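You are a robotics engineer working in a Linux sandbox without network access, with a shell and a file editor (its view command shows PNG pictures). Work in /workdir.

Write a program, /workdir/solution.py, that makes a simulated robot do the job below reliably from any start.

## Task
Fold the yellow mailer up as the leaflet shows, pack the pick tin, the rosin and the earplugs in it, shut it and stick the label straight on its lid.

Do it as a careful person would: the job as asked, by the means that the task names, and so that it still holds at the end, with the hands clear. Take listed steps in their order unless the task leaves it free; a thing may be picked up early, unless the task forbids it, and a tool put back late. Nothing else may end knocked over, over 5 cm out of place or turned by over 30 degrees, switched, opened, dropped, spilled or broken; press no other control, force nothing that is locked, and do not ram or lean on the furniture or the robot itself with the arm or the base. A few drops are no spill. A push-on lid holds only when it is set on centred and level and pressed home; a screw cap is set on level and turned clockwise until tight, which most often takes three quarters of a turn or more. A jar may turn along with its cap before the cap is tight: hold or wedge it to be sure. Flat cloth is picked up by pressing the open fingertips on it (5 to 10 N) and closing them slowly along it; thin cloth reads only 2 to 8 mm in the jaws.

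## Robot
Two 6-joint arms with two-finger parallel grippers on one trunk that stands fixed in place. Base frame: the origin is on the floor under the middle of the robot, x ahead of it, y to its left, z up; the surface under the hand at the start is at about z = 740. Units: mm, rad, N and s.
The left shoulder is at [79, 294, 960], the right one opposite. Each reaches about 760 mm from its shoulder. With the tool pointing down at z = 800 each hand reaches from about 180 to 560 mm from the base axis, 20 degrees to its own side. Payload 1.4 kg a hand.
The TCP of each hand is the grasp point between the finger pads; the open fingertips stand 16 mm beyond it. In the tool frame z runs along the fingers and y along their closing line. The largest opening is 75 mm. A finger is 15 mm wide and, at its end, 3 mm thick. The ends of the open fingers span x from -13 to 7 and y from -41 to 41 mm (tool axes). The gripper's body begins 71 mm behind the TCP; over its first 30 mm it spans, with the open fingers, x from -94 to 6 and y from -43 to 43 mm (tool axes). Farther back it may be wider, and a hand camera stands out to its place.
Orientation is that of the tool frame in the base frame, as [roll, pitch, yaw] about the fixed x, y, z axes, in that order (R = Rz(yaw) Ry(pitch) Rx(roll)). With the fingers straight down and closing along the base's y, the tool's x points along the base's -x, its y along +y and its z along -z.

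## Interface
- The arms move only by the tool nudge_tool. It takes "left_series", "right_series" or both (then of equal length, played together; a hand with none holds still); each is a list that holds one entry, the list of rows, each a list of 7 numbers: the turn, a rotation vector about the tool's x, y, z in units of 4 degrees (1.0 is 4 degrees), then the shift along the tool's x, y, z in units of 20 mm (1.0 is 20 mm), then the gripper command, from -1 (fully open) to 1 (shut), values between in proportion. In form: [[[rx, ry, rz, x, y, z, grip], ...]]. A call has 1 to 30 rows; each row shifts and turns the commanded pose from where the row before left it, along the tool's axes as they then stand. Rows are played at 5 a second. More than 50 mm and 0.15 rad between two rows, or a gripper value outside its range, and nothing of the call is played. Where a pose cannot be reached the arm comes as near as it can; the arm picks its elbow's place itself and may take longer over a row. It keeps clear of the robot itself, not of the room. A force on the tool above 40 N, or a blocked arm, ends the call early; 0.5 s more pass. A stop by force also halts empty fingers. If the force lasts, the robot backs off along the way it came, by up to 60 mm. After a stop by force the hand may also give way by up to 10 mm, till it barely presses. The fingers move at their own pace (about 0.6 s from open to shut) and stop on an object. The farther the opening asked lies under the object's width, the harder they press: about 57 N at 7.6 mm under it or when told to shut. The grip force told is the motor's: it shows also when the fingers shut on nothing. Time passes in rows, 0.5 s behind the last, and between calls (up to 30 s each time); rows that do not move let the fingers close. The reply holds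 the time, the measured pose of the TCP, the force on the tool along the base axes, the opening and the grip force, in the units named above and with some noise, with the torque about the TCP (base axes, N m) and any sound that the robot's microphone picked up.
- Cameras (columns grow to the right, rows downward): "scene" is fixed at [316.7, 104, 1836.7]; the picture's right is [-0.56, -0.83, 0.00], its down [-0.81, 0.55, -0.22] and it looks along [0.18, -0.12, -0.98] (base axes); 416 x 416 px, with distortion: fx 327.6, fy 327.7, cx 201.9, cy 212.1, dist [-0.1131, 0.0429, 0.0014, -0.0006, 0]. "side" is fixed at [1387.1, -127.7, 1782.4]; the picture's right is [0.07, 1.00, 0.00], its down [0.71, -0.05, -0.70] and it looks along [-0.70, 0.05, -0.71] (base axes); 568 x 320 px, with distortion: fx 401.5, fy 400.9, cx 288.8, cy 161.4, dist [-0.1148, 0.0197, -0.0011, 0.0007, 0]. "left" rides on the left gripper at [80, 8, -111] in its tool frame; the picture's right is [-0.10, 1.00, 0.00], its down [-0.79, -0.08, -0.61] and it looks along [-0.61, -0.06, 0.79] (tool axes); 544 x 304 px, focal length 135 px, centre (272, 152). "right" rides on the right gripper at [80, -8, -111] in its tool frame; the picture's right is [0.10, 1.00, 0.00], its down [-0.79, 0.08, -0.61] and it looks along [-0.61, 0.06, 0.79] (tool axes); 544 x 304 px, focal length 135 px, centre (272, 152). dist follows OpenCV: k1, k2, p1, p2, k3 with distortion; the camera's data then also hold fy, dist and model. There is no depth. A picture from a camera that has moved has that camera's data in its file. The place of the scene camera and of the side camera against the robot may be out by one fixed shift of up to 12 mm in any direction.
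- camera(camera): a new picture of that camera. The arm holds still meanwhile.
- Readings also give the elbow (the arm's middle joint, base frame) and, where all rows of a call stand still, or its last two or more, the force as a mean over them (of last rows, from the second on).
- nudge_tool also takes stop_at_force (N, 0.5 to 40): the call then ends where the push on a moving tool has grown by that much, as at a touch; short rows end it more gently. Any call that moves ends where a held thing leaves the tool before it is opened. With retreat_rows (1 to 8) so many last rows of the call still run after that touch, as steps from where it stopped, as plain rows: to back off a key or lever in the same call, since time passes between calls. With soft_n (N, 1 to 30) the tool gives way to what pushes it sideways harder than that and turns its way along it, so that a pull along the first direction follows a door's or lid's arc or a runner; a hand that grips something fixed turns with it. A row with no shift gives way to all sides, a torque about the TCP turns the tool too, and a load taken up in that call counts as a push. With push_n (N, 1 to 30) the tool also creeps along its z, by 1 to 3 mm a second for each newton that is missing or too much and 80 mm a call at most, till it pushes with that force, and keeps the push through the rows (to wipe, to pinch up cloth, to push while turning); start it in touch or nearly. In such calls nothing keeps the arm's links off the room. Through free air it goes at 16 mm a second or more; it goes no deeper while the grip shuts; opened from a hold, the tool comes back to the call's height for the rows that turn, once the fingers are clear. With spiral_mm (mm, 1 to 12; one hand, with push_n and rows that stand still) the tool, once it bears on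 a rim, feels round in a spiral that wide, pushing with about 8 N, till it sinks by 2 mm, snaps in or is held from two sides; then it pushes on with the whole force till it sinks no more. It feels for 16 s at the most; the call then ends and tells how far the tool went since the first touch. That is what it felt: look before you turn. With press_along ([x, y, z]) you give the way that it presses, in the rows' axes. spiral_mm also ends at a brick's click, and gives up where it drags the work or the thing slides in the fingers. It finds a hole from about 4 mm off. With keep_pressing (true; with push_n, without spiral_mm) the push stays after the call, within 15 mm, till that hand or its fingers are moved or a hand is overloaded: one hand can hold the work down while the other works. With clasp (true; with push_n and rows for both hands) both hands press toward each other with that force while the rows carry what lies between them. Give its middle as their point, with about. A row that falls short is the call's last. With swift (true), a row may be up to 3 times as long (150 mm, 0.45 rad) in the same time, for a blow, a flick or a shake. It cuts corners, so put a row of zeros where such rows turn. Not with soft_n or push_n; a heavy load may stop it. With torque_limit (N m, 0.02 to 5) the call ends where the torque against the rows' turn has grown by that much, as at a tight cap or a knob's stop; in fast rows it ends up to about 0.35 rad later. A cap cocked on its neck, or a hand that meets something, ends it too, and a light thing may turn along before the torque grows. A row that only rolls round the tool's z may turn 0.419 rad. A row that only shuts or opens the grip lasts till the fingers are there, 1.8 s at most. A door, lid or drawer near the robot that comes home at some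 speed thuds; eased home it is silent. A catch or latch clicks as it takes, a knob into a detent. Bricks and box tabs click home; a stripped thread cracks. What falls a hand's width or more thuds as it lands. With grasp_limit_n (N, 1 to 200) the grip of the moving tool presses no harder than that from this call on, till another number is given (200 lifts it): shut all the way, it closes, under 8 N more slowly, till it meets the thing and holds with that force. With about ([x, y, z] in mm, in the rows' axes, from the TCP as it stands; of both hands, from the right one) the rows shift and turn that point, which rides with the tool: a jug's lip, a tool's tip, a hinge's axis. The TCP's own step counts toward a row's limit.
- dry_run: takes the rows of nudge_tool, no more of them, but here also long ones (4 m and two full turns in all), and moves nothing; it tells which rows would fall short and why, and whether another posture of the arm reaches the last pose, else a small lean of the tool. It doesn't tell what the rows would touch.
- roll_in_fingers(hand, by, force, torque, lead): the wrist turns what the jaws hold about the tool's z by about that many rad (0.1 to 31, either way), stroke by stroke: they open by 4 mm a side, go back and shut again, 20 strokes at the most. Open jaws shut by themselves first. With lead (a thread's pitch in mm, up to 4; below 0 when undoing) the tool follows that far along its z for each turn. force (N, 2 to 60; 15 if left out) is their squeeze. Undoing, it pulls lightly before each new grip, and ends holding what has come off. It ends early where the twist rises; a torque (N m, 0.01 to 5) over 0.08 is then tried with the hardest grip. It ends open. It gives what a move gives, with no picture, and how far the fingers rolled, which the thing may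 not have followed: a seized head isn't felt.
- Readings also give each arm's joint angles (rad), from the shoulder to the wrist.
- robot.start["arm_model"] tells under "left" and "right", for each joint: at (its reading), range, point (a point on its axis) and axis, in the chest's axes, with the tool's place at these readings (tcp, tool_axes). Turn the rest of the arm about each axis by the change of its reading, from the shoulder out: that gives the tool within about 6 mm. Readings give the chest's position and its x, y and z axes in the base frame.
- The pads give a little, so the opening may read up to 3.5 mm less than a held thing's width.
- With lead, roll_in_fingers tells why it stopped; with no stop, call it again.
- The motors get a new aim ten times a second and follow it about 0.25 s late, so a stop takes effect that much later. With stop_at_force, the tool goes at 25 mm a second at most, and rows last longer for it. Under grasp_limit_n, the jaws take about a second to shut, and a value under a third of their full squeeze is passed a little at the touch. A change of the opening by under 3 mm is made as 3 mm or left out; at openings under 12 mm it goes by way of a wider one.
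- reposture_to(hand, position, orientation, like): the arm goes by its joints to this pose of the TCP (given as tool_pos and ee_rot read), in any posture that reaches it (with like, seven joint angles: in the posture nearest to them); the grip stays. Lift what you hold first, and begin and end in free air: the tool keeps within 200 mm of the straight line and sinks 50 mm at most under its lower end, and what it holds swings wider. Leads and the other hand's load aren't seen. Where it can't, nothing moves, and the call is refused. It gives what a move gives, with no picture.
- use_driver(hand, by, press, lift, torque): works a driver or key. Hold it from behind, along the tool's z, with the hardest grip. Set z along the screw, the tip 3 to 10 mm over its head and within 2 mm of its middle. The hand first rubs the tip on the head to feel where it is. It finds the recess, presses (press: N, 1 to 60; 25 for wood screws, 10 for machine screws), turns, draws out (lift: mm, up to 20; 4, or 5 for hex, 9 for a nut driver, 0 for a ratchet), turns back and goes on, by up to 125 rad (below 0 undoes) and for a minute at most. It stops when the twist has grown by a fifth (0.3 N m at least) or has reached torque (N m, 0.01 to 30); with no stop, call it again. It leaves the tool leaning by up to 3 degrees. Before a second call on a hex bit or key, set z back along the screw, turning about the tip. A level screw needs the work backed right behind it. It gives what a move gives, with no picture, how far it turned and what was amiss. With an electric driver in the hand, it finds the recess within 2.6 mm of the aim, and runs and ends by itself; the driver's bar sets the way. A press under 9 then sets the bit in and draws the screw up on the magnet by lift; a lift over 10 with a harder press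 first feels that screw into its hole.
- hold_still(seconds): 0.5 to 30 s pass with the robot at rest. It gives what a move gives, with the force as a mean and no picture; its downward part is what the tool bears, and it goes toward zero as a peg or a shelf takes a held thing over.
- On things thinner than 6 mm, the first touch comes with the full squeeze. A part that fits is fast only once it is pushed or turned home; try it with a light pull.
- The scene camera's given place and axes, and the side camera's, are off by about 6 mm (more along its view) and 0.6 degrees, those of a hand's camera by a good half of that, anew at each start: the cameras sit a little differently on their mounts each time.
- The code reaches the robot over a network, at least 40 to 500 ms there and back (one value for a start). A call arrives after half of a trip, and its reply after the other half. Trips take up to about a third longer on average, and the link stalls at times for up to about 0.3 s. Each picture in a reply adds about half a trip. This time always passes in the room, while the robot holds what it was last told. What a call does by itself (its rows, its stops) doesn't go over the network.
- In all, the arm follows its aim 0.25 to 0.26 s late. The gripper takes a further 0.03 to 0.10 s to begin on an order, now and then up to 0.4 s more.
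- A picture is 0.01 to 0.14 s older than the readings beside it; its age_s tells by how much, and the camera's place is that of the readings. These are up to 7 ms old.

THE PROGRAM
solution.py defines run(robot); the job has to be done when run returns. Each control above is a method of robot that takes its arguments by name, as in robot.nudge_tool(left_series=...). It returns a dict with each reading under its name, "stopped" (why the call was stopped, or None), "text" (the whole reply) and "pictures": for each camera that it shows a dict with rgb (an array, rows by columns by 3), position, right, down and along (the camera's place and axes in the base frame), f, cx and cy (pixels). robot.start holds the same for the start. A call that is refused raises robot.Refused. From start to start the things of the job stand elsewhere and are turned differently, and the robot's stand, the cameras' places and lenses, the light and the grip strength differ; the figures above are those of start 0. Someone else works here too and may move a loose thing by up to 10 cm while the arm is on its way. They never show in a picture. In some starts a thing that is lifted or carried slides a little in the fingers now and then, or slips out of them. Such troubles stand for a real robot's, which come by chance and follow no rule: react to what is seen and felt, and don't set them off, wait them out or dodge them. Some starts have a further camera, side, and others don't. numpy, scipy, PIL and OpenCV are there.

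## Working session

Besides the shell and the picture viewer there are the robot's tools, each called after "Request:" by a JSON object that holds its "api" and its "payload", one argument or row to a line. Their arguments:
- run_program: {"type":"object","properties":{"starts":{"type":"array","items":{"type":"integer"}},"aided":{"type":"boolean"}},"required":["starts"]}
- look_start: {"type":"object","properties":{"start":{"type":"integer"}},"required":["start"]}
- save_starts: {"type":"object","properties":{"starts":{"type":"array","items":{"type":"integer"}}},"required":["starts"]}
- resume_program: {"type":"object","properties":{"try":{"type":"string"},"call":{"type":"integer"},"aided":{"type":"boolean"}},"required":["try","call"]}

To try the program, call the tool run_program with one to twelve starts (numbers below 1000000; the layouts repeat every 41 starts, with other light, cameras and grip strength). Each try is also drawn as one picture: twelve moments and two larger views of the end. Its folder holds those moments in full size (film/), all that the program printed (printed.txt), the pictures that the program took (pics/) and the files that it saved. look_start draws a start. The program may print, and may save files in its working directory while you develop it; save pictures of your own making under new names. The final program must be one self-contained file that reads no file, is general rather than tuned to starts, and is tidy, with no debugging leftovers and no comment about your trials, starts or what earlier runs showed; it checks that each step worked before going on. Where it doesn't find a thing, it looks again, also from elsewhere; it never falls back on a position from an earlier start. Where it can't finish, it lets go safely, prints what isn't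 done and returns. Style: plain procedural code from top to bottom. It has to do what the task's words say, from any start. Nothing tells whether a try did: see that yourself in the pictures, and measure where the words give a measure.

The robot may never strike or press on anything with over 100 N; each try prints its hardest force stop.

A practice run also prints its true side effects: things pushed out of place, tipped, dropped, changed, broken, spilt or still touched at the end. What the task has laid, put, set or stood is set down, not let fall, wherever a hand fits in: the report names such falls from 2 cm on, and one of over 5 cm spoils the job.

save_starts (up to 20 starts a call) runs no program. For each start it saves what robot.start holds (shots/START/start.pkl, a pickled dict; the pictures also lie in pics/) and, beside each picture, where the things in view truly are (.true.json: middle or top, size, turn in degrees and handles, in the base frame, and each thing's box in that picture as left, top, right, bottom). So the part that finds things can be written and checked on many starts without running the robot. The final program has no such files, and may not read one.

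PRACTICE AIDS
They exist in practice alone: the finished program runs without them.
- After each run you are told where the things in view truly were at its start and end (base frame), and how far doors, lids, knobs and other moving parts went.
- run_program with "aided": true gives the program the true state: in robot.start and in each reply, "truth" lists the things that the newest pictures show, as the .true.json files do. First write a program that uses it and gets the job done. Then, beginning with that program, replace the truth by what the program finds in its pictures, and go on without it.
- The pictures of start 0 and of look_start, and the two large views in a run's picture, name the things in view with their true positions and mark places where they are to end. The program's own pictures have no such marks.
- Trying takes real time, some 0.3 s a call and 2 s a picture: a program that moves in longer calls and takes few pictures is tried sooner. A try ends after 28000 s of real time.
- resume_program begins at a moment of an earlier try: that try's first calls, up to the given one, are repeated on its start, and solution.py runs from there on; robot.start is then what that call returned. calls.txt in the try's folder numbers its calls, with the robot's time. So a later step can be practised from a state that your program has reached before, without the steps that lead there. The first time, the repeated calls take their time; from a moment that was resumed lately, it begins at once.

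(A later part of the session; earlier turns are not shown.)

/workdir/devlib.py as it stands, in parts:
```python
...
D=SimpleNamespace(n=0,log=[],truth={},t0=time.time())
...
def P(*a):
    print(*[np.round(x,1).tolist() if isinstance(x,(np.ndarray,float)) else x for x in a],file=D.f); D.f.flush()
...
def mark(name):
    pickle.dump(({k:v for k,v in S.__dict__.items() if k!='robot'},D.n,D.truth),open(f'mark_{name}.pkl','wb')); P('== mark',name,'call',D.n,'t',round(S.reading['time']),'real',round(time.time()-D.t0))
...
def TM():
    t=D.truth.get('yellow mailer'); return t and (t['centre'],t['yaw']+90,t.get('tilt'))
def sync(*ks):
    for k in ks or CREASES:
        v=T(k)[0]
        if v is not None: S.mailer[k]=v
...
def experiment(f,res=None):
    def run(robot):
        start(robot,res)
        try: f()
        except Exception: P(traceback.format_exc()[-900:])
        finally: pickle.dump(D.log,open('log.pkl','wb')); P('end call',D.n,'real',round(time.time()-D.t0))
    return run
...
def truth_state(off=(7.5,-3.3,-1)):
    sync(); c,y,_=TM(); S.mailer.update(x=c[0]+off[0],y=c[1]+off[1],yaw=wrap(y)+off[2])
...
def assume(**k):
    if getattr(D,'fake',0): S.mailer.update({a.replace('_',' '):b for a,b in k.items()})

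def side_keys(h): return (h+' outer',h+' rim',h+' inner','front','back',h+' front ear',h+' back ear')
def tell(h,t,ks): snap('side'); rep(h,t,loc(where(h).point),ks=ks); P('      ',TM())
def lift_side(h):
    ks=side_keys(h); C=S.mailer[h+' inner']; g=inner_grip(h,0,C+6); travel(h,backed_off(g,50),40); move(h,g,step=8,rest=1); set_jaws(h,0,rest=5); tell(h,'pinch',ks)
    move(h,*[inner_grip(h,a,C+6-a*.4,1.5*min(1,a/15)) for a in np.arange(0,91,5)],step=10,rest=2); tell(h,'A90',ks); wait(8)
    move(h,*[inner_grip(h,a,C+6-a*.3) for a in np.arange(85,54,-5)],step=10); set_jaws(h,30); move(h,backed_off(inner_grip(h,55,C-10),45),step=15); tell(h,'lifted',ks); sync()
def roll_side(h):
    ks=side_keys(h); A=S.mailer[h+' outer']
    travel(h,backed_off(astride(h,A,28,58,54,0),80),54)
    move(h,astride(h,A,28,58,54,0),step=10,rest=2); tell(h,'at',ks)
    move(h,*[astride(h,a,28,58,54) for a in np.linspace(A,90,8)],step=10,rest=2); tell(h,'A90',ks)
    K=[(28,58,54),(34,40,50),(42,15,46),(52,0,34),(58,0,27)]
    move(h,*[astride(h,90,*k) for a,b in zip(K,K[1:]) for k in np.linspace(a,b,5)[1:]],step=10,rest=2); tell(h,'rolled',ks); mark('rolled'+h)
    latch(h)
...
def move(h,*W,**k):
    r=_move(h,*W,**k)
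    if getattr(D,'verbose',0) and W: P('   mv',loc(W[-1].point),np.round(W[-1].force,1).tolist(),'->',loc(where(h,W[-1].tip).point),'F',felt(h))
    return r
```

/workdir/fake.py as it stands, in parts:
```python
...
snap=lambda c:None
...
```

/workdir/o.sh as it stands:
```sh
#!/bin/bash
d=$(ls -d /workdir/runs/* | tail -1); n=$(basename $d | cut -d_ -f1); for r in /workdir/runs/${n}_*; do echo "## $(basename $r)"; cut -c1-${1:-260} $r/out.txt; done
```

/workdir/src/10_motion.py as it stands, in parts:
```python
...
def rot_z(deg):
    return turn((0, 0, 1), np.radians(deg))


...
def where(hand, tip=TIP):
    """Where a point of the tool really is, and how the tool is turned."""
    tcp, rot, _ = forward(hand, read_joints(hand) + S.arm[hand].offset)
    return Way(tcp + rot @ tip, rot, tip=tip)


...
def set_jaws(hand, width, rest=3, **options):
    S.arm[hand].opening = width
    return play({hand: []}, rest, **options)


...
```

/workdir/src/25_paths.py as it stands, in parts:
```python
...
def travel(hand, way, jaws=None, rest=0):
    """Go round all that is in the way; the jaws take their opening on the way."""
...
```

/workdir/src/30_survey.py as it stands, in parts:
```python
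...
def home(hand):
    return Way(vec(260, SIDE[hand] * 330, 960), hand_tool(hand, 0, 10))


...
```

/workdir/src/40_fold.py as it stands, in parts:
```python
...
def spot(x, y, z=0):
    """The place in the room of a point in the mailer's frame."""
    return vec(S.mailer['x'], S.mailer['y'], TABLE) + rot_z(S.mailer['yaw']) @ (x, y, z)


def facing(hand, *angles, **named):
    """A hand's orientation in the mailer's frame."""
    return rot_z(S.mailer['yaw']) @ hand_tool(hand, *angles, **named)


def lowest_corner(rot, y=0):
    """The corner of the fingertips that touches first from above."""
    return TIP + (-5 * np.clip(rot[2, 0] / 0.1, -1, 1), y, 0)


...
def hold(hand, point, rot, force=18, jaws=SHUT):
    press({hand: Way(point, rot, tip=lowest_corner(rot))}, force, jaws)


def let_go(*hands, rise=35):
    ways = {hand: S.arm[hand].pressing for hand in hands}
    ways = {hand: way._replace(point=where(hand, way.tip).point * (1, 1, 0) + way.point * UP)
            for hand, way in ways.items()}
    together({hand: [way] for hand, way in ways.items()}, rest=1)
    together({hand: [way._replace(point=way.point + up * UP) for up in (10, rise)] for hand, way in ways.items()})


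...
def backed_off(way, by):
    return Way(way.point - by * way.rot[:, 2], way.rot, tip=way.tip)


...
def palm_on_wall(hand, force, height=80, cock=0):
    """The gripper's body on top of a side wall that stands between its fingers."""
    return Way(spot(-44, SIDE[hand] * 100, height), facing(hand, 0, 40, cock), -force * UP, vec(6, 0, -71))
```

```bash
cd /workdir && cat src/20_vision.py src/25_paths.py src/30_survey.py
```

```text
# ---------------------------------------------------------------- the mailer
# Its frame: origin on the table under the middle of the bottom, x toward the lid, y to the left.

CARD = 3.0
DEPTH, WIDTH, HEIGHT = 59.0, 103.4, 74.0    # from the middle to the bottom's creases; height of a wall
LID = 115.6                                 # from the lid's crease to that of the tuck flap

Panel = namedtuple('Panel', 'parent crease outward outline')


def cut_blank():
    """The panels of the flat blank, each after the one that it hangs on."""
    def mirrored(half):
        return half + [(x, -y) for x, y in reversed(half)]

    panels = {
        'bottom': Panel(None, None, None, mirrored([(-DEPTH, WIDTH), (DEPTH, WIDTH)])),
        'front': Panel('bottom', (-DEPTH, 0), (-1, 0), mirrored([(-132.5, 11), (-132.5, 100), (-DEPTH, 100)])),
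        'back': Panel('bottom', (DEPTH, 0), (1, 0), mirrored([(DEPTH, 100), (132.7, 100)])),
        'lid': Panel('back', (132.7, 0), (1, 0), mirrored([(132.7, 92), (248.3, 92)])),
        'tuck': Panel('lid', (248.3, 0), (1, 0), mirrored([(248.3, 87), (296, 87), (310, 81), (315, 68)]))}
    ear = [(62, 100), (62, 151), (66, 155), (115, 155), (128.5, 131), (131, 100)]
    wing = [(137, 92), (139.5, 108), (149, 125), (165, 142), (184, 156), (219, 156), (241, 92)]
    for hand, side in SIDE.items():
        for name, parent, outline in (
                ('front ear', 'front', [(-x, y) for x, y in ear]), ('back ear', 'back', ear), ('wing', 'lid', wing),
                ('outer', 'bottom', [(-60, WIDTH), (-60, 177.4), (60, 177.4), (60, WIDTH)]),
                ('rim', hand + ' outer', [(-58, 177.4), (-58, 184.1), (58, 184.1), (58, 177.4)]),
                ('inner', hand + ' rim', [(-56, 184.1), (-53.5, 257), (53.5, 257), (56, 184.1)])):
            outline = [(x, side * y) for x, y in outline]
            panels[f'{hand} {name}'] = Panel(parent, (0, outline[0][1]), (0, side), outline)
    return panels


PANELS = cut_blank()
CREASES = list(PANELS)[1:]


def flat_mailer(x, y, yaw):
    return {'x': x, 'y': y, 'yaw': yaw, **dict.fromkeys(CREASES, 0.0)}


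def unfold(mailer):
    """For each panel, the turn and shift that take its place in the blank to its place in the room."""
    frames = {'bottom': (rot_z(mailer['yaw']), vec(mailer['x'], mailer['y'], TABLE + CARD / 2))}
    for name in CREASES:
        panel = PANELS[name]
        rot, shift = frames[panel.parent]
        bend = turn((panel.outward[1], -panel.outward[0], 0), np.radians(mailer[name]))
        pivot = vec(*panel.crease, 0)
        frames[name] = rot @ bend, shift + rot @ (pivot - bend @ pivot)
    return frames


def on_panel(name, x, y, z=0, mailer=None):
    """The place in the room of a point of the blank; z is its height over the card's middle."""
    rot, shift = unfold(mailer or S.mailer)[name]
    return shift + rot @ (x, y, z)


def edge_samples():
    """Points along the panels' edges: panel number, place in the blank, direction out of the panel."""
    numbers, points, normals = [], [], []
    for number, panel in enumerate(PANELS.values()):
        corners = np.array(panel.outline, float)
        for start, end in zip(corners, np.roll(corners, -1, axis=0)):
            length = np.linalg.norm(end - start)
            normal = vec(end[1] - start[1], start[0] - end[0]) / length
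            normal *= np.sign(normal @ (start - corners.mean(axis=0)))
            count = int(length / 6) if length > 12 and abs(start[0] + 132.5) + abs(length - 22) > 1 else 0
            for share in (np.arange(count) + 0.5) / max(count, 1):
                numbers.append(number)
                points.append([*(start + share * (end - start)), 0])
                normals.append([*normal, 0])
    return np.array(numbers), np.array(points), np.array(normals)


EDGE_PANEL, EDGE_POINT, EDGE_NORMAL = edge_samples()


def placed(mailer, numbers, points):
    rots, shifts = map(np.array, zip(*unfold(mailer).values()))
    return np.einsum('nij,nj->ni', rots[numbers], points) + shifts[numbers]


def card_hits(mailer, origin, targets):
    """For rays from origin through the targets, the share of the way at which each panel is met."""
    hits = np.full((len(PANELS), len(targets)), np.inf)
    for number, (name, (rot, shift)) in enumerate(unfold(mailer).items()):
        start, way = (origin - shift) @ rot, (targets - origin) @ rot
        share = -start[2] / np.where(np.abs(way[:, 2]) < 1e-9, 1e-9, way[:, 2])
        corners = np.array(PANELS[name].outline, float)
        sides = np.roll(corners, -1, axis=0) - corners
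        offsets = (start[:2] + share[:, None] * way[:, :2])[:, None] - corners
        cross = sides[:, 0] * offsets[..., 1] - sides[:, 1] * offsets[..., 0]
        inside = ((cross >= 0).all(axis=1) | (cross <= 0).all(axis=1)) & (share > 0)
        hits[number, inside] = share[inside]
    return hits


# ---------------------------------------------------------------- pictures

def develop(camera, picture):
    """A picture with its camera's data and with maps of brightness and of yellow."""
    view = SimpleNamespace(camera=camera, rgb=picture['rgb'].astype(np.float32), lens=picture.get('dist'),
                           focus=vec(picture['f'], picture.get('fy', picture['f'])),
                           centre=vec(picture['cx'], picture['cy']))
    axes = np.array([picture['right'], picture['down'], picture['along']]).T
    view.place, view.axes = np.array(picture['position']), Rotation.from_matrix(axes).as_matrix()
    red, green, blue = np.moveaxis(view.rgb, 2, 0)
    view.bright, view.chroma = (red + green) / 2, (red + green) / 2 - blue
    view.yellow = (view.chroma > 0.5 * view.bright + 5) & (green > 0.6 * red) & (green < 1.1 * red)
    if camera in HANDS:
        tcp, rot = read_pose(camera)
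        view.joints, view.seat = read_joints(camera), (rot.T @ (view.place - tcp), rot.T @ view.axes)
        view.place, view.axes = camera_pose(view, S.arm[camera].offset, S.arm[camera].mount)
    return view


def camera_pose(view, offset, mount):
    tcp, rot, _ = forward(view.camera, view.joints + offset)
    return tcp + rot @ (view.seat[0] + mount[:3]), rot @ from_vector(mount[3:]) @ view.seat[1]


def snap(camera):
    return develop(camera, S.robot.camera(camera=camera)['pictures'][camera])


def project(view, points, pose=None):
    place, axes = pose or (view.place, view.axes)
    local = (points - place) @ axes
    flat = local[..., :2] / np.maximum(local[..., 2:], 1e-3)
    if view.lens is not None:
        square = np.minimum((flat ** 2).sum(axis=-1, keepdims=True), 1.5)
        flat = flat * (1 + view.lens[0] * square + view.lens[1] * square ** 2)
    return (flat * view.focus + view.centre).clip(-5000, 5000)


def sample(image, pixels):
    return map_coordinates(image, [pixels[..., 1], pixels[..., 0]], output=np.float32, order=1, cval=np.nan)


def least_squares(residual, start, spread, scale, rounds=4):
    """Robust fit of parameters that are known to lie near zero by about spread; also gives their doubt."""
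    values = start
    for _ in range(rounds):
        miss = residual(values)
        slope = np.array([residual(values + step) - miss for step in np.diag(spread * 1e-3)]).T * 1e3
        weight = 1 / (1 + (miss / scale) ** 2) / scale ** 2
        normal = slope.T @ (slope * weight[:, None]) + np.eye(len(values))
        values = values - spread * np.linalg.solve(normal, slope.T @ (weight * miss) + values / spread)
    return values, spread * np.sqrt(np.diag(np.linalg.inv(normal)))


def outline_in(view, mailer, pose=None):
    """The mailer's visible edge points: their numbers, places in the blank, pixels, outward directions
    in the picture, and whether more card lies behind them."""
    place, axes = pose or (view.place, view.axes)
    middle = placed(mailer, EDGE_PANEL, EDGE_POINT)
    out, up = (placed(mailer, EDGE_PANEL, EDGE_POINT + way) - middle for way in (EDGE_NORMAL, UP))
    along = np.cross(out, up)
    across = unit(np.cross(along, middle - place))
    across *= np.sign((across * out).sum(axis=1))[:, None]
    lift = np.sign(((place - middle) * up).sum(axis=1))[:, None] * CARD / 2
    points = middle + up * lift
    pixels = project(view, points, pose)
    tangent = unit(project(view, points + along, pose) - pixels)
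    normal = project(view, points + across, pose) - pixels
    normal = unit(normal - tangent * (normal * tangent).sum(axis=1)[:, None])
    distance = np.linalg.norm(points - place, axis=1)
    hidden = (card_hits(mailer, place, points) < 1 - 6 / distance).any(axis=0)
    beyond = card_hits(mailer, place, points + across * (2 + distance[:, None] / 100)).min(axis=0)
    height, width = view.bright.shape
    keep = (~hidden & (np.abs(beyond - 1) * distance > 8) & ((points - place) @ axes[:, 2] > 20)
            & (pixels > 3).all(axis=1) & (pixels < (width - 4, height - 4)).all(axis=1))
    return EDGE_PANEL[keep], (EDGE_POINT + UP * lift)[keep], pixels[keep], normal[keep], np.isfinite(beyond[keep])


def match_outline(view, mailer, reach, pose=None):
    """Find the mailer's silhouette within reach pixels of where it is expected."""
    numbers, points, pixels, normals, backed = outline_in(view, mailer, pose)
    steps = np.arange(-reach - 2, reach + 3.1, 0.5)
    lines = pixels[:, None] + normals[:, None] * steps[:, None]
    chroma, bright = sample(view.chroma, lines), sample(view.bright, lines)
    yellow = sample(view.yellow, lines) > 0.5
    border = yellow[:, :-10] & ~yellow[:, 10:] & (bright[:, 10:] > 0.4 * bright[:, :-10])
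    fall = np.nan_to_num(chroma[:, 3:-7] - chroma[:, 5:-5]).clip(0)
    best = (fall * border / (1 + (steps[4:-6] / reach) ** 2)).argmax(axis=1)
    weight = fall ** 2 * (np.abs(np.arange(fall.shape[1]) - best[:, None]) <= 2)
    shift = (weight * steps[4:-6]).sum(axis=1) / (weight.sum(axis=1) + 1e-9)
    good = ~backed & ((fall * border).max(axis=1) > 8)
    return numbers[good], points[good], (pixels + normals * shift[:, None])[good], normals[good]


def fit_camera(view, mailer):
    """Where the camera must be for its picture to show this mailer; None if it does not."""
    def moved(change):
        return view.place + change[:3], from_vector(change[3:]) @ view.axes

    def residual(change):
        return ((project(view, points, moved(change)) - pixels) * normals).sum(axis=1)

    change = np.zeros(6)
    for reach in (20, 12, 7, 4, 2.5):
        numbers, points, pixels, normals = match_outline(view, mailer, reach, moved(change))
        if len(points) < 50:
            return None
        points = placed(mailer, numbers, points)
        change, _ = least_squares(residual, change, vec(30, 30, 30, 0.1, 0.1, 0.1), reach / 4)
    return moved(change) if np.median(np.abs(residual(change))) < 0.6 else None


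def top_view(view, image, height, step):
    """An image laid out on the plane at this height: rows along x from 0, columns along y from -700."""
    x, y = np.meshgrid(np.arange(0, 900, step), np.arange(-700, 700, step), indexing='ij')
    return sample(image, project(view, np.dstack([x, y, np.full(x.shape, height)])))


def find_blank(views):
    """The rough place of the flat blank, and how well it fits there."""
    step, half = 5, 72
    votes = sum(np.nan_to_num(top_view(view, np.where(view.yellow, 1, -1.0 * (view.bright > 60)), TABLE, step))
                for view in views)
    votes = cv2.copyMakeBorder(np.sign(votes).astype(np.float32), half, half, half, half, cv2.BORDER_CONSTANT)
    best = (-1, None)
    for yaw in range(-180, 180, 3):
        shape = np.zeros((2 * half + 1, 2 * half + 1), np.float32)
        for panel in PANELS.values():
            corners = (np.array(panel.outline) @ rot_z(yaw)[:2, :2].T)[:, ::-1] / step + half
            cv2.fillPoly(shape, [np.round(corners).astype(np.int32)], 1)
        pattern = 2 * shape - cv2.dilate(shape, np.ones((11, 11)))
        _, score, _, (column, row) = cv2.minMaxLoc(cv2.matchTemplate(votes, pattern, cv2.TM_CCORR))
        if score / np.abs(pattern).sum() > best[0]:
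            best = score / np.abs(pattern).sum(), flat_mailer(row * step, column * step - 700, yaw)
    return best


def fit_arms(views, mailer):
    """Find the joints' zero errors and the cameras' seats from views of the flat blank.
    Gives the blank's place and the share of the views that agree."""
    def residual(values):
        shift, misses = vec(*values[24:26], 0), []
        for view, (place, axes) in seen:
            own = values[:12] if view.camera == 'left' else values[12:24]
            model, facing = camera_pose(view, own[:6], own[6:])
            place, axes = middle + shift + rot_z(values[26]) @ (place - middle), rot_z(values[26]) @ axes
            misses += [place - model + 170 * (axes - facing)[:, 2], 250 * to_vector(axes @ facing.T)]
        return np.concatenate(misses)

    middle = vec(mailer['x'], mailer['y'], 0)
    seen = [(view, pose) for view in views if (pose := fit_camera(view, mailer))]
    if min(sum(view.camera == hand for view, _ in seen) for hand in HANDS) < 4:
        return mailer, 0
    own = [0.02, 0.015, 0.015, 0.03, 0.03, 0.03, 2, 2, 2, 0.007, 0.007, 0.007]
    values, spread = np.zeros(27), vec(*own, *own, 30, 30, 5)
    for scale in (20, 5, 1.5):
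        values, _ = least_squares(residual, values, spread, scale, rounds=2)
    for hand, own in zip(HANDS, (values[:12], values[12:24])):
        S.arm[hand].goal = S.arm[hand].goal + own[:6] - S.arm[hand].offset
        S.arm[hand].offset, S.arm[hand].mount = own[:6], own[6:]
    agree = np.mean(np.abs(residual(values)).reshape(-1, 6).max(axis=1) < 6)
    return flat_mailer(*(vec(mailer['x'], mailer['y'], mailer['yaw']) + values[24:])), agree


def track(views, creases=(), reaches=(14, 8, 4, 2.5), mailer=None):
    """Fit the mailer's place and these creases to the views. Gives the fit and the doubt of each value."""
    def changed(values):
        return {**mailer, **{name: mailer[name] + value for name, value in zip(names, values)}}

    def residual(values):
        state = changed(values)
        return np.concatenate([((project(view, placed(state, numbers, points)) - pixels) * normals).sum(axis=1)
                               for view, (numbers, points, pixels, normals) in zip(views, matches)])

    mailer, names = mailer or S.mailer, ['x', 'y', 'yaw', *creases]
    values, spread = np.zeros(len(names)), vec(8, 8, 3, *[6] * len(creases))
    for reach in reaches:
        matches = [match_outline(view, changed(values), reach) for view in views]
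        values, doubt = least_squares(residual, values, spread, max(1, reach / 3), rounds=2)
    return changed(values), dict(zip(names, doubt))


# ---------------------------------------------------------------- ways through free air

FINGER = [(0, 2, 10, 6), (-8, 3, -2, 9), (-2, 5, -18, 9), (-20, 4, -14, 9), (-34, 6, -28, 10), (-6, 9, -38, 13),
          (-50, 9, -42, 12), (-28, 12, -52, 15), (-2, 13, -58, 14), (-68, 12, -56, 14), (-88, 13, -62, 13)]
RAIL = [(x, y, -82, 16) for x in (-82, -56, -32, -6) for y in (-37, -12, 12, 37)]
MOTORS = [(-44, 0, -112, 34), (-44, 0, -140, 34), (-44, 0, -168, 34)]
CAMERA = [(82, 0, -112, 22), (52, 0, -120, 12), (28, 0, -122, 12), (2, 0, -122, 14)]

Box = namedtuple('Box', 'middle yaw size')
STAND = Box(vec(0, 0, 825), 0, (320, 900, 50))


def arm_balls(hand):
    """Balls that fill an arm's shape: for each joint, the centres and radii of those that it carries."""
    arm = S.arm[hand]
    shoulder, elbow, wrist, hinge = arm.points[1:5]
    knee = wrist + 0.97 * turn(arm.axes[3], 0.24) @ (elbow - wrist)
    fingers = [(x, side * (y + arm.opening / 2), z, radius) for x, y, z, radius in FINGER for side in (1, -1)]
    balls = np.array(fingers + RAIL + MOTORS + CAMERA + arm.load, float)
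    return {1: (np.linspace(shoulder, elbow, 7), np.full(7, 44)), 2: (np.linspace(knee, wrist, 8), np.full(8, 38)),
            3: (np.array([hinge + 30 * arm.axes[4], (wrist + hinge) / 2]), np.full(2, 38)),
            5: (arm.tcp + balls[:, :3] @ arm.rot.T, balls[:, 3])}


def balls_at(hand, postures):
    """The balls' centres for each of these postures, and their radii."""
    arm, balls = S.arm[hand], arm_balls(hand)
    rot, shift, centres = np.eye(3)[None], np.zeros((1, 3)), []
    for joint, angles in enumerate((np.atleast_2d(postures) - arm.at).T):
        pivot = rot @ arm.points[joint] + shift
        rot = rot @ Rotation.from_rotvec(np.outer(angles, arm.axes[joint])).as_matrix()
        shift = pivot - rot @ arm.points[joint]
        if joint in balls:
            centres.append(balls[joint][0] @ rot.transpose(0, 2, 1) + shift[:, None])
    return np.concatenate(centres, axis=1), np.concatenate([radii for _, radii in balls.values()])


def card_distance(points, mailer, skip=()):
    """How far the points are from the mailer; 80 stands for more."""
    distance = np.full(points.shape[:-1], 80.0)
    for name, (rot, shift) in unfold(mailer).items():
        local, corners = (points - shift) @ rot, np.array(PANELS[name].outline, float)
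        near = np.linalg.norm(local - local.clip((*corners.min(axis=0), 0), (*corners.max(axis=0), 0)), axis=-1) < 80
        if name not in skip and near.any():
            sides, offsets = np.roll(corners, -1, axis=0) - corners, local[near][:, None, :2] - corners
            cross = sides[:, 0] * offsets[..., 1] - sides[:, 1] * offsets[..., 0]
            shares = ((offsets * sides).sum(axis=-1) / (sides ** 2).sum(axis=-1)).clip(0, 1)
            beside = np.linalg.norm(offsets - shares[..., None] * sides, axis=-1).min(axis=1)
            beside[(cross >= 0).all(axis=1) | (cross <= 0).all(axis=1)] = 0
            distance[near] = np.minimum(distance[near], np.hypot(beside, local[near][:, 2]) - CARD / 2)
    return distance


def box_distance(points, box):
    local = (points - box.middle) @ rot_z(box.yaw)
    return np.linalg.norm((np.abs(local) - np.array(box.size) / 2).clip(0), axis=-1)


def room(hand, postures, skip=()):
    """For each posture, how far the arm keeps from all around it that is not named in skip."""
    centres, radii = balls_at(hand, postures)
    others, sizes = balls_at(OTHER[hand], S.arm[OTHER[hand]].goal)
    gaps = [(cdist(centres.reshape(-1, 3), others[0]) - sizes).min(axis=1).reshape(centres.shape[:2]),
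            card_distance(centres, S.mailer, skip), centres[..., 2] - TABLE + 100 * ('table' in skip)]
    gaps += [box_distance(centres, box) for name, box in S.things.items() if name not in skip]
    return (np.min(gaps, axis=0) - radii).min(axis=1)


def stations(start, end, step):
    return np.linspace(start, end, int(np.linalg.norm((end - start) * vec(1.3, 1, 1, 1, 1, 1)) / step) + 2)


def route(hand, end):
    """The postures of a short way to the end that keeps clear of everything."""
    arm, chance = S.arm[hand], np.random.default_rng(1)
    ends = np.array([arm.goal, end])
    tight, places = room(hand, ends), balls_at(hand, ends)[0]

    def is_clear(postures, margin):
        away = np.linalg.norm(balls_at(hand, postures)[0][:, None] - places, axis=-1).mean(axis=-1)
        return room(hand, postures) > np.minimum(margin, (tight - 2 + away * margin / 150).min(axis=1))

    if is_clear(stations(*ends, 0.04), 25).all():
        return [end]
    nodes = [*ends, joints_for(hand, home(hand))]
    for posture in ends:
        tcp, rot, _ = forward(hand, posture)
        for back, up, out in itertools.product((0, 50, 110), (0, 50, 120), (0, 100)):
            nodes.append(inverse(hand, tcp - back * rot[:, 2] + (0, SIDE[hand] * out, up), rot, posture))
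    nodes = np.array([node for node in nodes if node is not None])
    for margin in (25, 18, 12, 6):
        blend = chance.random((80, 1))
        more = blend * chance.choice(nodes, 80) + (1 - blend) * chance.choice(nodes, 80) + chance.normal(0, 0.2, (80, 6))
        nodes = np.vstack([nodes, more.clip(*(arm.limits + arm.offset[:, None] + [0.03, -0.03]).T)])
        usable = np.vstack([ends, nodes[2:][is_clear(nodes[2:], margin)]])
        lengths = cdist(usable, usable) + 0.3
        for _ in range(150):
            before, path = dijkstra(lengths, indices=1, return_predecessors=True)[1], [0]
            while before[path[-1]] >= 0:
                path.append(before[path[-1]])
            if path[-1] != 1:
                break
            blocked = next(((a, b) for a, b in zip(path, path[1:])
                            if not is_clear(stations(usable[a], usable[b], 0.04), margin).all()), None)
            if blocked is None:
                return usable[path[1:]]
            lengths[blocked] = lengths[blocked[::-1]] = 0
    raise GiveUp(f'the {hand} hand finds no free way')


def travel(hand, way, jaws=None, rest=0):
    """Go round all that is in the way; the jaws take their opening on the way."""
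    arm, end = S.arm[hand], joints_for(hand, way)
    if end is None:
        raise GiveUp(f'the {hand} hand cannot reach {np.round(way.point)}')
    if jaws is not None:
        arm.opening = jaws
    aims = []
    for posture in route(hand, end):
        aims += aims[-1:] + [aim_for(hand, q, np.zeros(3), TIP) for q in stations(arm.goal, posture, 0.12)[1:]]
    return play({hand: aims}, rest)


# ---------------------------------------------------------------- getting one's bearings

EYE, GAZE = vec(80, 0, -111), vec(-0.61, 0, 0.79)   # a hand camera's place and axis in the tool frame


def hand_tool(hand, yaw=0, tilt=0, roll=0, spin=0):
    """The orientation for the left hand, or its mirror image for the right."""
    side = SIDE[hand]
    return tool(side * yaw, tilt, side * roll, side * spin)


def home(hand):
    return Way(vec(260, SIDE[hand] * 330, 960), hand_tool(hand, 0, 10))


def looking_at(target, rot, distance):
    return Way(np.array(target, float), rot, tip=EYE + distance * GAZE)


def look(hand, way):
    (travel if hasattr(S, 'mailer') else swing)(hand, way, rest=1)
    return snap(hand)


def survey():
    """Find the blank and learn from it how far each arm is from where it reads."""
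    for attempt in range(4):
        play({hand: plan_swing(hand, [home(hand)]) for hand in HANDS})
        views = [snap('scene')] * (attempt > 0)
        for hand in HANDS:
            views.append(look(hand, Way(vec(330, SIDE[hand] * (170 - 30 * attempt), 960), hand_tool(hand, -25))))
            swing(hand, home(hand))
        score, mailer = find_blank(views)
        if score < 0.45:
            continue
        target, views = on_panel('bottom', 30, 0, mailer=mailer), []
        for hand in HANDS:
            for *angles, aside in ((-30, 0, 0, 0, 0), (-20, 10, 0, 70, 0), (-20, 15, -30, 90, 60), (0, 10, -45, 0, -40),
                                   (-40, 30, 0, -30, 0), (-30, 10, 0, -80, 0), (-30, -15, 0, 0, 100)):
                rot = hand_tool(hand, *angles)
                distance = (TABLE + 95 - target[2] + (rot @ (EYE - TIP))[2]) / -(rot @ GAZE)[2]
                for nearer in (0, 50, 100, 150):
                    way = looking_at(target + (0, SIDE[hand] * (aside + nearer), 0), rot, min(distance, 330))
                    way = way._replace(point=way.point + UP * max(0, distance - 330) * -(rot @ GAZE)[2])
                    if joints_for(hand, way) is not None:
                        views.append(look(hand, way))
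                        break
            swing(hand, home(hand))
        S.mailer, agree = fit_arms(views, mailer)
        if agree > 0.85:
            return
    raise GiveUp('the flat mailer was not found')
```

```bash
cd /workdir && cat fake.py mont.py ov.py lib.py truth.py; ./o.sh; ls runs/056_start12 runs/056_start12/pics | head -60
```

```text
"""python fake.py : run solution.py's experiment on a perfect-tracking stand-in (reach / code errors only)"""
import os,sys
src=open('/workdir/solution.py').read(); os.makedirs('/tmp/fk',exist_ok=True); os.chdir('/tmp/fk')
exec(src)
D.fake=True
class Fake:
    Refused=Exception
    def __init__(s): s.start=pickle.load(open('/workdir/shots/12/start.pkl','rb'))
    def __getattr__(s,k):
        def f(**a):
            r=dict(S.reading); r.update(stopped=None,text='',truth=[])
            for h in HANDS:
                q=S.arm[h].goal-S.arm[h].offset; j=np.zeros(7); j[JOINTS]=q; t,R,_=forward(h,q)
                r.update({h+'_joint angles':j,h+'_tool_pos':t,h+'_ee_rot':Rotation.from_matrix(R).as_euler('xyz'),h+'_contact_force':-np.array(S.arm[h].force),h+'_opening':max(2.1,S.arm[h].opening)}); r.pop(h+'_mean force',None)
            return r
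        return f
snap=lambda c:None
def see(h,way,*a,**k): travel(h,way)
sync0=sync
def sync(*a):
    if not hasattr(D,'synced'): sync0(); D.synced=1
run(Fake()); print(open('out.txt').read()[-int(sys.argv[1]) if len(sys.argv)>1 else -700:])
from lib import *
# mont.py run|- sel [overlay]
run=sorted(glob.glob('/workdir/runs/*'))[-1] if len(sys.argv)<2 or sys.argv[1]=='-' else sorted(glob.glob(f'/workdir/runs/{sys.argv[1]}*'))[0]
L=pickle.load(open(run+'/log.pkl','rb')); a=sys.argv[2] if len(sys.argv)>2 else '-6:'
sel=eval('L['+a+']') if ':' in a else [e for e in L if str(e['n']) in a.split(',')]
Ts=[]
for e in sel:
    S.reading=e['reading']; S.arm=e['arm']; v=develop(e['cam'],e['pic']); im=(255*(e['pic']['rgb']/255)**.75).astype('u1').copy()
    if len(sys.argv)>3 and e['mailer']:
        for u in outline_in(v,e['mailer'])[2]: im[int(round(u[1])),int(round(u[0]))]=(0,0,255)
    if e['cam'] in('side','scene'):
        m=e['mailer'] or dict(x=380,y=0); u=project(v,vec(m['x']+20,m['y'],800)); k=2.2*400/v.focus[0]*np.linalg.norm(v.place-(380,0,800))/1200
        im=cv2.warpAffine(im,np.float32([[k,0,272-k*u[0]],[0,k,152-k*u[1]]]),(544,304),flags=cv2.INTER_CUBIC)
    cv2.putText(im,f"{e['n']} {e['cam']} {e['tag']}",(3,15),0,.5,(0,255,255)); Ts.append(im)
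n=3 if len(Ts)>4 else min(2,len(Ts))
while len(Ts)%n: Ts.append(Ts[0]*0)
cv2.imwrite('/workdir/v/m.png',np.vstack([np.hstack(Ts[i:i+n]) for i in range(0,len(Ts),n)])[...,::-1])
from lib import *
# ov.py run n,n,.. : overlay of the TRUE mailer (all edges) on logged pictures, 2x
exec(open('devlib.py').read().split("def mark")[1].split("\n",2)[2].split("def rep")[0].replace("D.truth","TR"))
run=sorted(glob.glob('/workdir/runs/*'))[-1] if sys.argv[1]=='-' else sorted(glob.glob(f'/workdir/runs/{sys.argv[1]}*'))[0]
L=pickle.load(open(run+'/log.pkl','rb')); Ts=[]
for e in [e for e in L if str(e['n']) in sys.argv[2].split(',')]:
    S.reading=e['reading']; S.arm=e['arm']; S.mailer=dict(e['mailer']); TR=e['truth']; sync(); c,y,_=TM(); S.mailer.update(x=c[0]+7.5,y=c[1]-3.3,yaw=wrap(y)-1)
    v=develop(e['cam'],e['pic']); im=cv2.resize((255*(e['pic']['rgb']/255)**.6).astype('u1'),None,fx=3,fy=3,interpolation=cv2.INTER_CUBIC)
    for n,p in PANELS.items():
        W=np.array([on_panel(n,*q) for q in p.outline])
        if ((W-v.place)@v.axes[:,2]>5).all(): cv2.polylines(im,[np.round(project(v,W)*3+1).astype(np.int32)],True,(0,0,255) if 'inner' in n else (255,0,0) if 'ear' in n else (0,160,0),1)
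    if e['cam'] in HANDS:
        for s in (1,-1):
            u=project(v,where(e['cam'],TIP+(5,s*opening(e['cam'])/2,0)).point)*3+1; cv2.circle(im,tuple(np.round(u).astype(int)),3,(0,255,255),-1)
    Ts.append(im[150:800,450:1150] if len(sys.argv)<4 else im)
cv2.imwrite('/workdir/v/m.png',np.hstack(Ts)[...,::-1])
import glob
for _f in sorted(glob.glob('/workdir/src/*.py')): exec(compile(open(_f).read(),_f,'exec'))
import pickle,time,sys
def offline(s=0):
    begin(SimpleNamespace(start=pickle.load(open(f'/workdir/shots/{s}/start.pkl','rb'))))
np.set_printoptions(suppress=True,precision=1,linewidth=200)
import types
_m=sys.modules['waymod']=types.ModuleType('waymod'); _m.Way=Way; Way.__module__='waymod'
_m.Box=Box; Box.__module__='waymod'
import json,glob,pickle,numpy as np
def things(s):
    th={}
    for f in glob.glob(f'/workdir/shots/{s}/pics/*.true.json'):
        for t in json.load(open(f))['things']: th[t['name']]=t
    return th
def start(s): return pickle.load(open(f'/workdir/shots/{s}/start.pkl','rb'))
## 056_start12
  ! 307 stopped in row 4 (left hand): the held thing left the tool; the commanded pose is now the measured one []
hard [22.0, 101.9, 22.5] [447.5, 95.8, 762.5] F [1.0, -1.2, 11.4] o 8.2 90.4 56.5 123.0 84.6 81.0 89.9 90.0
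       ([411.0, 0.0, 741.0], -4.0, 0)
press [15.1, 103.6, 14.5] [440.8, 98.0, 754.5] F [0.6, -0.3, 26.0] o 13.9 89.8 63.4 111.6 84.6 81.8 89.5 89.6
       ([411.0, 0.0, 741.0], -4.0, 0)
cock [20.8, 103.5, 22.1] [446.5, 97.5, 762.1] F [-1.6, 1.1, 13.1] o 15.2 90.2 66.2 113.7 84.6 82.2 89.8 90.0
       ([411.0, 0.0, 741.0], -4.0, 0)
  ! 316 stopped in row 9 (left hand): the held thing left the tool; the commanded pose is now the measured one []
9 [19.0, 106.3, 18.8] [444.9, 100.5, 758.8] F [2.8, -2.8, 26.0] o 13.8 90.0 75.7 103.5 84.6 82.8 89.6 89.6
       ([412.0, 0.0, 741.0], -4.0, 0)
  ! 319 None ['heard: click, click']
5 [18.7, 104.8, 18.0] [444.5, 98.9, 758.0] F [3.4, -4.2, 23.6] o 13.6 89.6 80.2 99.2 86.0 84.5 89.5 89.5
       ([412.0, 0.0, 741.0], -4.0, 0)
== mark left call 320 t 681 real 64
([412.0, 0.0, 742.0], -4.0, 0)
== mark held call 325 t 688 real 79
   mv [-5.0, -263.0, 9.0] [0, 0, 0] -> [-9.3, -267.0, 7.9] F [-0.3, -0.1, 1.3]
   mv [-5.0, -262.0, 1.0] [-0.0, -0.0, -1.0] -> [-11.7, -265.2, 0.0] F [-0.9, -0.1, 3.4]
   mv [-5.0, -257.0, 0.0] [0.3, 3.0, -1.0] -> [-10.9, -257.0, -0.0] F [-0.4, -1.4, 2.8]
   mv [-5.0, -257.0, 0.0] [0.8, 9.0, -3.0] -> [-10.1, -253.2, 0.4] F [-1.6, -7.3, 4.4]
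   mv [-5.0, -172.9, 73.6] [0.0, 0.0, -9.1] -> [0.9, -209.3, 62.2] F [-1.4, -9.8, 4.3]
   mv [-5.0, -208.0, 93.0] [0, 0, 0] -> [-9.5, -213.5, 92.0] F [3.5, 1.5, -0.8]
pried [-9.6, -188.7, 95.3] [393.5, -190.5, 835.3] F [3.5, 1.5, -0.8] o 49.9 12.1 10.2 37.6 87.0? 87.2 90.0 85.8
       ([416.0, 6.0, 746.0], -1.0, 3)
== mark pried call 337 t 712 real 125
pinch [-32.3, -226.7, 45.0] [367.6, -226.3, 785.0] F [-3.5, -7.5, 17.0] o 0.0 12.1? 1.7 21.6 87.4 87.3 90.0? 85.8?
       ([415.0, 6.0, 744.0], -1.0, 1)
A90 [-29.8, -88.4, 125.7] [382.1, -88.8, 865.7] F [-2.1, -2.0, -0.8] o 0.0 12.1? 1.7 21.6 87.5 87.3 90.0 85.8?
       ([415.0, 6.0, 743.0], -1.0, 1)
lifted [-42.7, -162.6, 156.2] [362.8, -161.5, 896.2] F [-1.5, -0.7, -1.2] o 30.0 12.1? 1.7? 21.6? 87.5 87.4 90.0 85.8?
       ([414.0, 6.0, 743.0], -1.0, 1)
== mark lifted call 348 t 740 real 177
at [11.4, -143.9, 32.4] [418.3, -147.7, 772.4] F [-0.9, -0.2, 1.9] o 54.0 -2.3 1.7 21.6 87.5? 87.5 90.0 85.8
       ([414.0, 6.0, 743.0], -1.0, 1)
A90 [10.1, -83.7, 83.9] [422.2, -87.5, 823.9] F [-0.5, -0.5, -1.3] o 54.0 -2.3 1.7 21.6 87.5? 87.5 90.0 85.8
       ([414.0, 6.0, 743.0], -1.0, 1)
rolled [14.6, -79.2, 27.6] [427.1, -83.4, 767.6] F [0.1, 0.2, 0.9] o 27.5 -2.2 1.7 21.6? 87.6 87.5 92.8 93.1
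       ([414.0, 6.0, 743.0], -1.0, 1)
== mark rolledright call 355 t 759 real 213
hard [8.8, -105.1, 14.4] [419.1, -108.8, 754.4] F [-0.8, -0.6, 13.3] o 2.6 0.0 1.7 21.6 87.6? 87.6 82.0 81.2
       ([413.0, 5.0, 741.0], -1.0, 0)
press [3.9, -106.8, 7.6] [414.1, -110.0, 747.6] F [-0.7, 1.2, 27.0] o 13.5 0.0 1.7 21.6? 87.6? 87.5 79.7 81.2
       ([413.0, 5.0, 741.0], -1.0, 0)
cock [11.1, -112.7, 16.7] [420.7, -116.5, 756.7] F [-1.4, -0.4, 13.5] o 13.8 0.0 1.7 21.6 87.6? 87.5 78.3 76.3
       ([413.0, 5.0, 741.0], -1.0, 0)
9 [8.2, -115.0, 14.2] [417.7, -118.6, 754.2] F [1.5, 1.2, 24.9] o 13.9 0.0 1.7 21.6 87.6? 87.5? 77.4 75.9
       ([413.0, 5.0, 741.0], -1.0, 0)
5 [8.1, -110.4, 13.0] [418.0, -114.0, 753.0] F [1.6, 1.5, 24.9] o 13.8 0.0 1.7 21.6 87.6? 87.5? 78.1 75.9
       ([413.0, 5.0, 741.0], -1.0, 0)
1 [7.8, -107.9, 11.8] [417.8, -111.4, 751.8] F [2.4, 1.8, 24.0] o 13.5 0.0 1.7 21.6 87.6? 87.5? 78.0 76.2
       ([413.0, 5.0, 741.0], -1.0, 0)
press [8.2, -107.0, 12.3] [418.3, -110.6, 752.3] F [2.1, 1.8, 22.5] o 13.5 0.0 1.7 21.6 87.6? 87.5? 78.1 76.7
       ([413.0, 5.0, 741.0], -1.0, 0)
cock [12.0, -113.3, 17.0] [421.6, -117.3, 757.0] F [-1.5, -0.8, 14.7] o 13.8 -0.0 1.7 21.6 87.6? 87.5? 77.6 75.1
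       ([413.0, 5.0, 741.0], -1.0, 0)
9 [9.9, -114.3, 14.5] [419.4, -118.0, 754.5] F [1.8, 0.8, 25.8] o 13.9 0.0 1.7 21.6 87.6? 87.5? 77.3 75.1
       ([413.0, 5.0, 741.0], -1.0, 0)
5 [9.3, -111.3, 12.9] [419.1, -115.0, 752.9] F [0.7, 1.0, 26.4] o 13.8 0.0 1.7 21.6 87.6? 87.5? 77.6 75.1
       ([413.0, 5.0, 741.0], -1.0, 0)
1 [8.8, -107.4, 12.1] [418.9, -111.0, 752.1] F [2.0, 1.5, 25.1] o 13.5 0.0 1.7 21.6 87.6? 87.5? 78.0 76.5
       ([413.0, 5.0, 741.0], -1.0, 0)
== mark right call 380 t 791 real 276
end call 380 real 276
runs/056_start12:
calls.txt
film
film.png
log.pkl
mark_held.pkl
mark_left.pkl
mark_lifted.pkl
mark_pried.pkl
mark_right.pkl
mark_rolledright.pkl
out.txt
pics
printed.txt
solution.py

runs/056_start12/pics:
365_side.json
365_side.png
369_side.json
369_side.png
372_side.json
372_side.png
374_side.json
374_side.png
378_side.json
378_side.png
380_side.json
380_side.png
385_side.json
385_side.png
396_side.json
396_side.png
397_right.json
397_right.png
402_side.json
402_side.png
404_side.json
404_side.png
409_side.json
409_side.png
412_side.json
412_side.png
414_side.json
414_side.png
417_side.json
417_side.png
420_side.json
420_side.png
423_side.json
423_side.png
425_side.json
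425_side.png
427_side.json
427_side.png
429_side.json
429_side.png
431_side.json
431_side.png
434_side.json
```

View /workdir/start0/pics/000_scene.png

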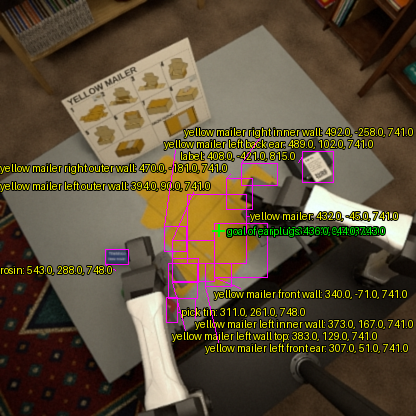

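```bash
cd /workdir
cat > solution.py <<'E'
exec(open('/workdir/devlib.py').read())
def unlatch(h):
    move(h,palm_on_wall(h,0,82),step=6,rest=1); set_jaws(h,26,rest=2); move(h,palm_on_wall(h,0,175),step=15)
    S.mailer.update({h+' outer':90,h+' rim':90,h+' inner':90})
def exp():
    h='left'; o='right'; truth_state()
    unlatch(h); let_go(o,rise=100); travel(o,home(o)); snap('side'); truth_state(); P(TM())
    hold(h,spot(-5,22,3),facing(h,-90,30),18); mark('held')
    R=facing(o,0,0,-10,0)
    pry(o,o+' inner',-5,SIDE[o]*257,R,lowest_corner(R,SIDE[o]*25),50,108,bend=1.6); move(o,backed_off(where(o),40),rest=2); tell(o,'pried',side_keys(o)); snap(o); sync(); assume(right_inner=50); mark('pried')
    if S.mailer['right inner']<30: return
    lift_side(o); assume(right_outer=48,right_inner=50); mark('lifted')
    if S.mailer['right outer']<25: return
    roll_side(o); mark('right')
    unlatch(o); let_go(h,rise=100); travel(h,home(h)); travel(o,home(o)); tell(o,'done',CREASES); snap('scene'); mark('box')
run=experiment(exp,('056','left'))
E
python fake.py 300
```

```text
== mark right call 363 t 681 real 2
done [-130.4, -339.4, 220.0] [260.0, -330.0, 960.0] F [-0.0, -0.0, -0.0] o 26 86.0? 84.5? -1.4? None? 89.5? 89.5? -12.4? 89.6? 80.2? 99.2? 90.0? 85.8? 0.0? 0.0? -0.0? 0.0?
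       ([412.0, 0.0, 741.0], -4.0, 0)
== mark box call 370 t 681 real 2
end call 370 real 2
```

Request:
{"api": "resume_program", "payload": {
  "try": "056_start12",
  "call": 320,
  "aided": true
}}

```text
start 12: the program ran to its end; ended at 726 s after 23 calls; force stops 0; side effects: merch mailer is still touched; merch mailer flap is still touched; picture: runs/057_start12/film.png
truly, at the start (base frame, mm): yellow mailer middle [334.0, 1.0, 741.0], turned -89.0 degrees; pick tin middle [260.0, 361.0, 748.0], turned -108.0 degrees; yellow mailer inside top [338.0, 1.0, 743.0], turned -89.0 degrees; rosin middle [469.0, 374.0, 748.0], turned -80.0 degrees; earplugs middle [374.0, 350.0, 748.0], turned -97.0 degrees; label middle [342.0, -362.0, 815.0], turned -102.0 degrees; yellow mailer left inner wall middle [330.0, 221.0, 741.0], turned to 0.0 degrees (shut 90.0, open 0.0); yellow mailer left wall top middle [330.0, 181.0, 741.0], turned to 0.0 degrees (shut 90.0, open 0.0); yellow mailer front wall middle [238.0, -1.0, 741.0], turned to 0.0 degrees (shut 90.0, open 0.0); yellow mailer right front ear middle [241.0, -128.0, 741.0], turned to -0.0 degrees (shut 90.0, open 0.0); yellow mailer left outer wall middle [331.0, 141.0, 741.0], turned to -0.0 degrees (shut 90.0, open 0.0); yellow mailer right outer wall middle [336.0, -140.0, 741.0], turned to -0.0 degrees (shut 90.0, open 0.0); yellow mailer left back ear middle [426.0, 129.0, 741.0], turned to 0.0 degrees (shut 90.0, open 0.0); yellow mailer right wall top middle [337.0, -180.0, 741.0], turned to 0.0 degrees (shut 90.0, open 0.0); yellow mailer back wall middle [430.0, 2.0, 741.0], turned to -0.0 degrees (shut 90.0, open 0.0); yellow mailer left front ear middle [237.0,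 125.0, 741.0], turned to -0.0 degrees (shut 90.0, open 0.0)
truly, at the end (base frame, mm): yellow mailer middle [426.0, 8.0, 741.0], turned -85.0 degrees; pick tin middle [260.0, 361.0, 748.0], turned -108.0 degrees; yellow mailer inside top [430.0, 8.0, 743.0], turned -85.0 degrees; rosin middle [469.0, 374.0, 748.0], turned -80.0 degrees; earplugs middle [374.0, 350.0, 748.0], turned -97.0 degrees; label middle [340.0, -365.0, 815.0], turned -100.0 degrees; yellow mailer front wall middle [366.0, 2.0, 778.0], turned to 87.9 degrees (shut 90.0, open 0.0); yellow mailer left inner wall middle [417.0, 104.0, 780.0], turned to 99.1 degrees (shut 90.0, open 0.0); yellow mailer left front ear middle [383.0, 104.0, 778.0], turned to 89.5 degrees (shut 90.0, open 0.0); yellow mailer left outer wall middle [416.0, 111.0, 779.0], turned to 89.7 degrees (shut 90.0, open 0.0); yellow mailer back wall middle [487.0, 13.0, 779.0], turned to 86.3 degrees (shut 90.0, open 0.0); yellow mailer left wall top middle [417.0, 107.0, 816.0], turned to 80.2 degrees (shut 90.0, open 0.0); yellow mailer right front ear middle [401.0, -95.0, 778.0], turned to 90.0 degrees (shut 90.0, open 0.0); yellow mailer right lid wing middle [506.0, -105.0, 872.0], turned to 4.6 degrees (shut 90.0, open 0.0); yellow mailer right back ear middle [470.0, -91.0, 779.0], turned to 85.7 degrees (shut 90.0, open 0.0); yellow mailer lid middle [498.0, 14.0, 872.0], turned to -4.8 degrees (shut 90.0, open 0.0)
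truly, parts that move: yellow mailer left inner wall turns from 90 (shut) to 0 (open) degrees: 0 at the start, 0 to 128 on the way, 99.1 at the end; yellow mailer left wall top turns from 90 (shut) to 0 (open) degrees: 0 at the start, 0 to 80.3 on the way, 80.2 at the end; yellow mailer front wall turns from 90 (shut) to 0 (open) degrees: 0 at the start, 0 to 87.9 on the way, 87.9 at the end; yellow mailer right front ear turns from 90 (shut) to 0 (open) degrees: -0 at the start, -0 to 90 on the way, 90 at the end; yellow mailer left outer wall turns from 90 (shut) to 0 (open) degrees: -0 at the start, -0 to 90.4 on the way, 89.7 at the end; yellow mailer right outer wall turns from 90 (shut) to 0 (open) degrees: -0 at the start, -0 to 0.2 on the way, 0.2 at the end; yellow mailer left back ear turns from 90 (shut) to 0 (open) degrees: 0 at the start, 0 to 90 on the way, 89.5 at the end; yellow mailer right wall top turns from 90 (shut) to 0 (open) degrees: 0 at the start, 0 to 0 on the way, 0 at the end
```

```bash
cd /workdir && ./o.sh && python mont.py - -12:
```

```text
## 057_start12
([411.0, -1.0, 741.0], -4.0, 0)
== mark held call 330 t 702 real 74
pried [-8.7, -179.5, 133.9] [394.2, -182.4, 873.9] F [0.4, 0.7, -0.5] o 50.4 0.2 -0.0? -0.2 87.9 86.3 90.0 85.7
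       ([426.0, 8.0, 741.0], 5.0, 0)
== mark pried call 343 t 725 real 115
end call 343 real 115
```

View /workdir/v/m.png

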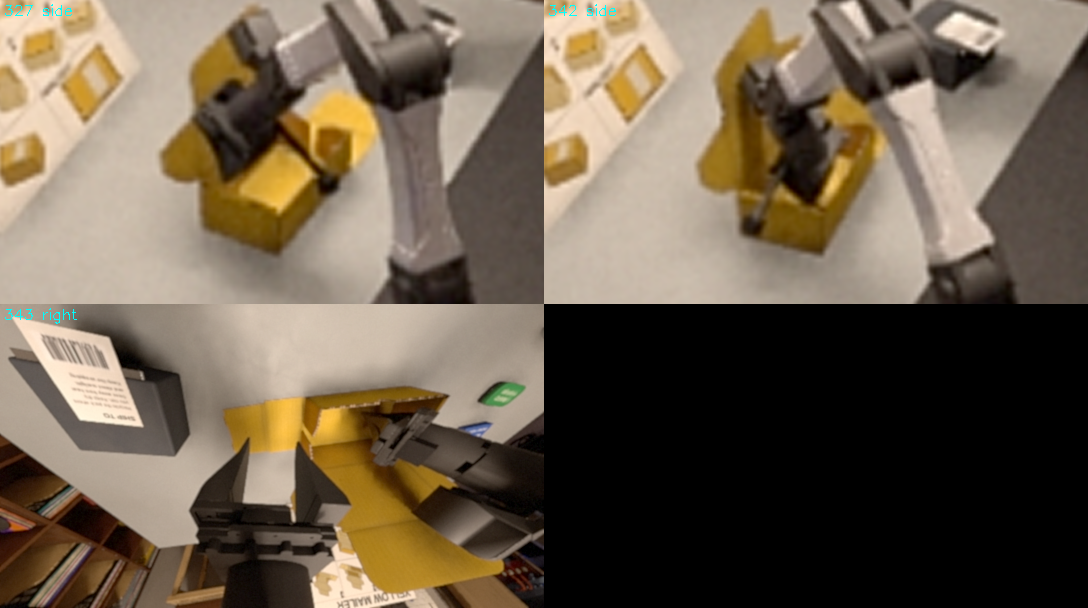

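```bash
cd /workdir && cat >> devlib.py <<'E'
def unlatch(h):
    move(h,palm_on_wall(h,0,82),step=6,rest=1); set_jaws(h,26,rest=2); move(h,palm_on_wall(h,0,175),step=15)
    S.mailer.update({h+' outer':90,h+' rim':90,h+' inner':90})
def brace(h,f): move(h,S.arm[h].pressing._replace(force=f),step=4,rest=1)
E
cat > solution.py <<'E'
exec(open('/workdir/devlib.py').read())
def exp():
    h='left'; o='right'; tell(h,'held',side_keys(h)); truth_state()
    brace(h,rot_z(S.mailer['yaw'])@vec(0,-4.5,-21)); tell(h,'braced',())
    R=facing(o,0,0,-10,0); D.verbose=1
    pry(o,o+' inner',-5,SIDE[o]*257,R,lowest_corner(R,SIDE[o]*25),50,108,bend=1.6); D.verbose=0; move(o,backed_off(where(o),40),rest=2); tell(o,'pried',side_keys(o)); snap(o); sync(); assume(right_inner=50); mark('pried')
    if S.mailer['right inner']<30: return
    brace(h,vec(0,0,-18))
    lift_side(o); assume(right_outer=48,right_inner=50); mark('lifted')
    if S.mailer['right outer']<25: return
    roll_side(o); mark('right')
    unlatch(o); let_go(h,rise=100); travel(h,home(h)); travel(o,home(o)); tell(o,'done',CREASES); snap('scene'); mark('box')
run=experiment(exp,('057','held'))
E
python fake.py 100
```

```text
? 0.0?
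       ([411.0, -1.0, 741.0], -4.0, 0)
== mark box call 373 t 702 real 1
end call 373 real 1
```

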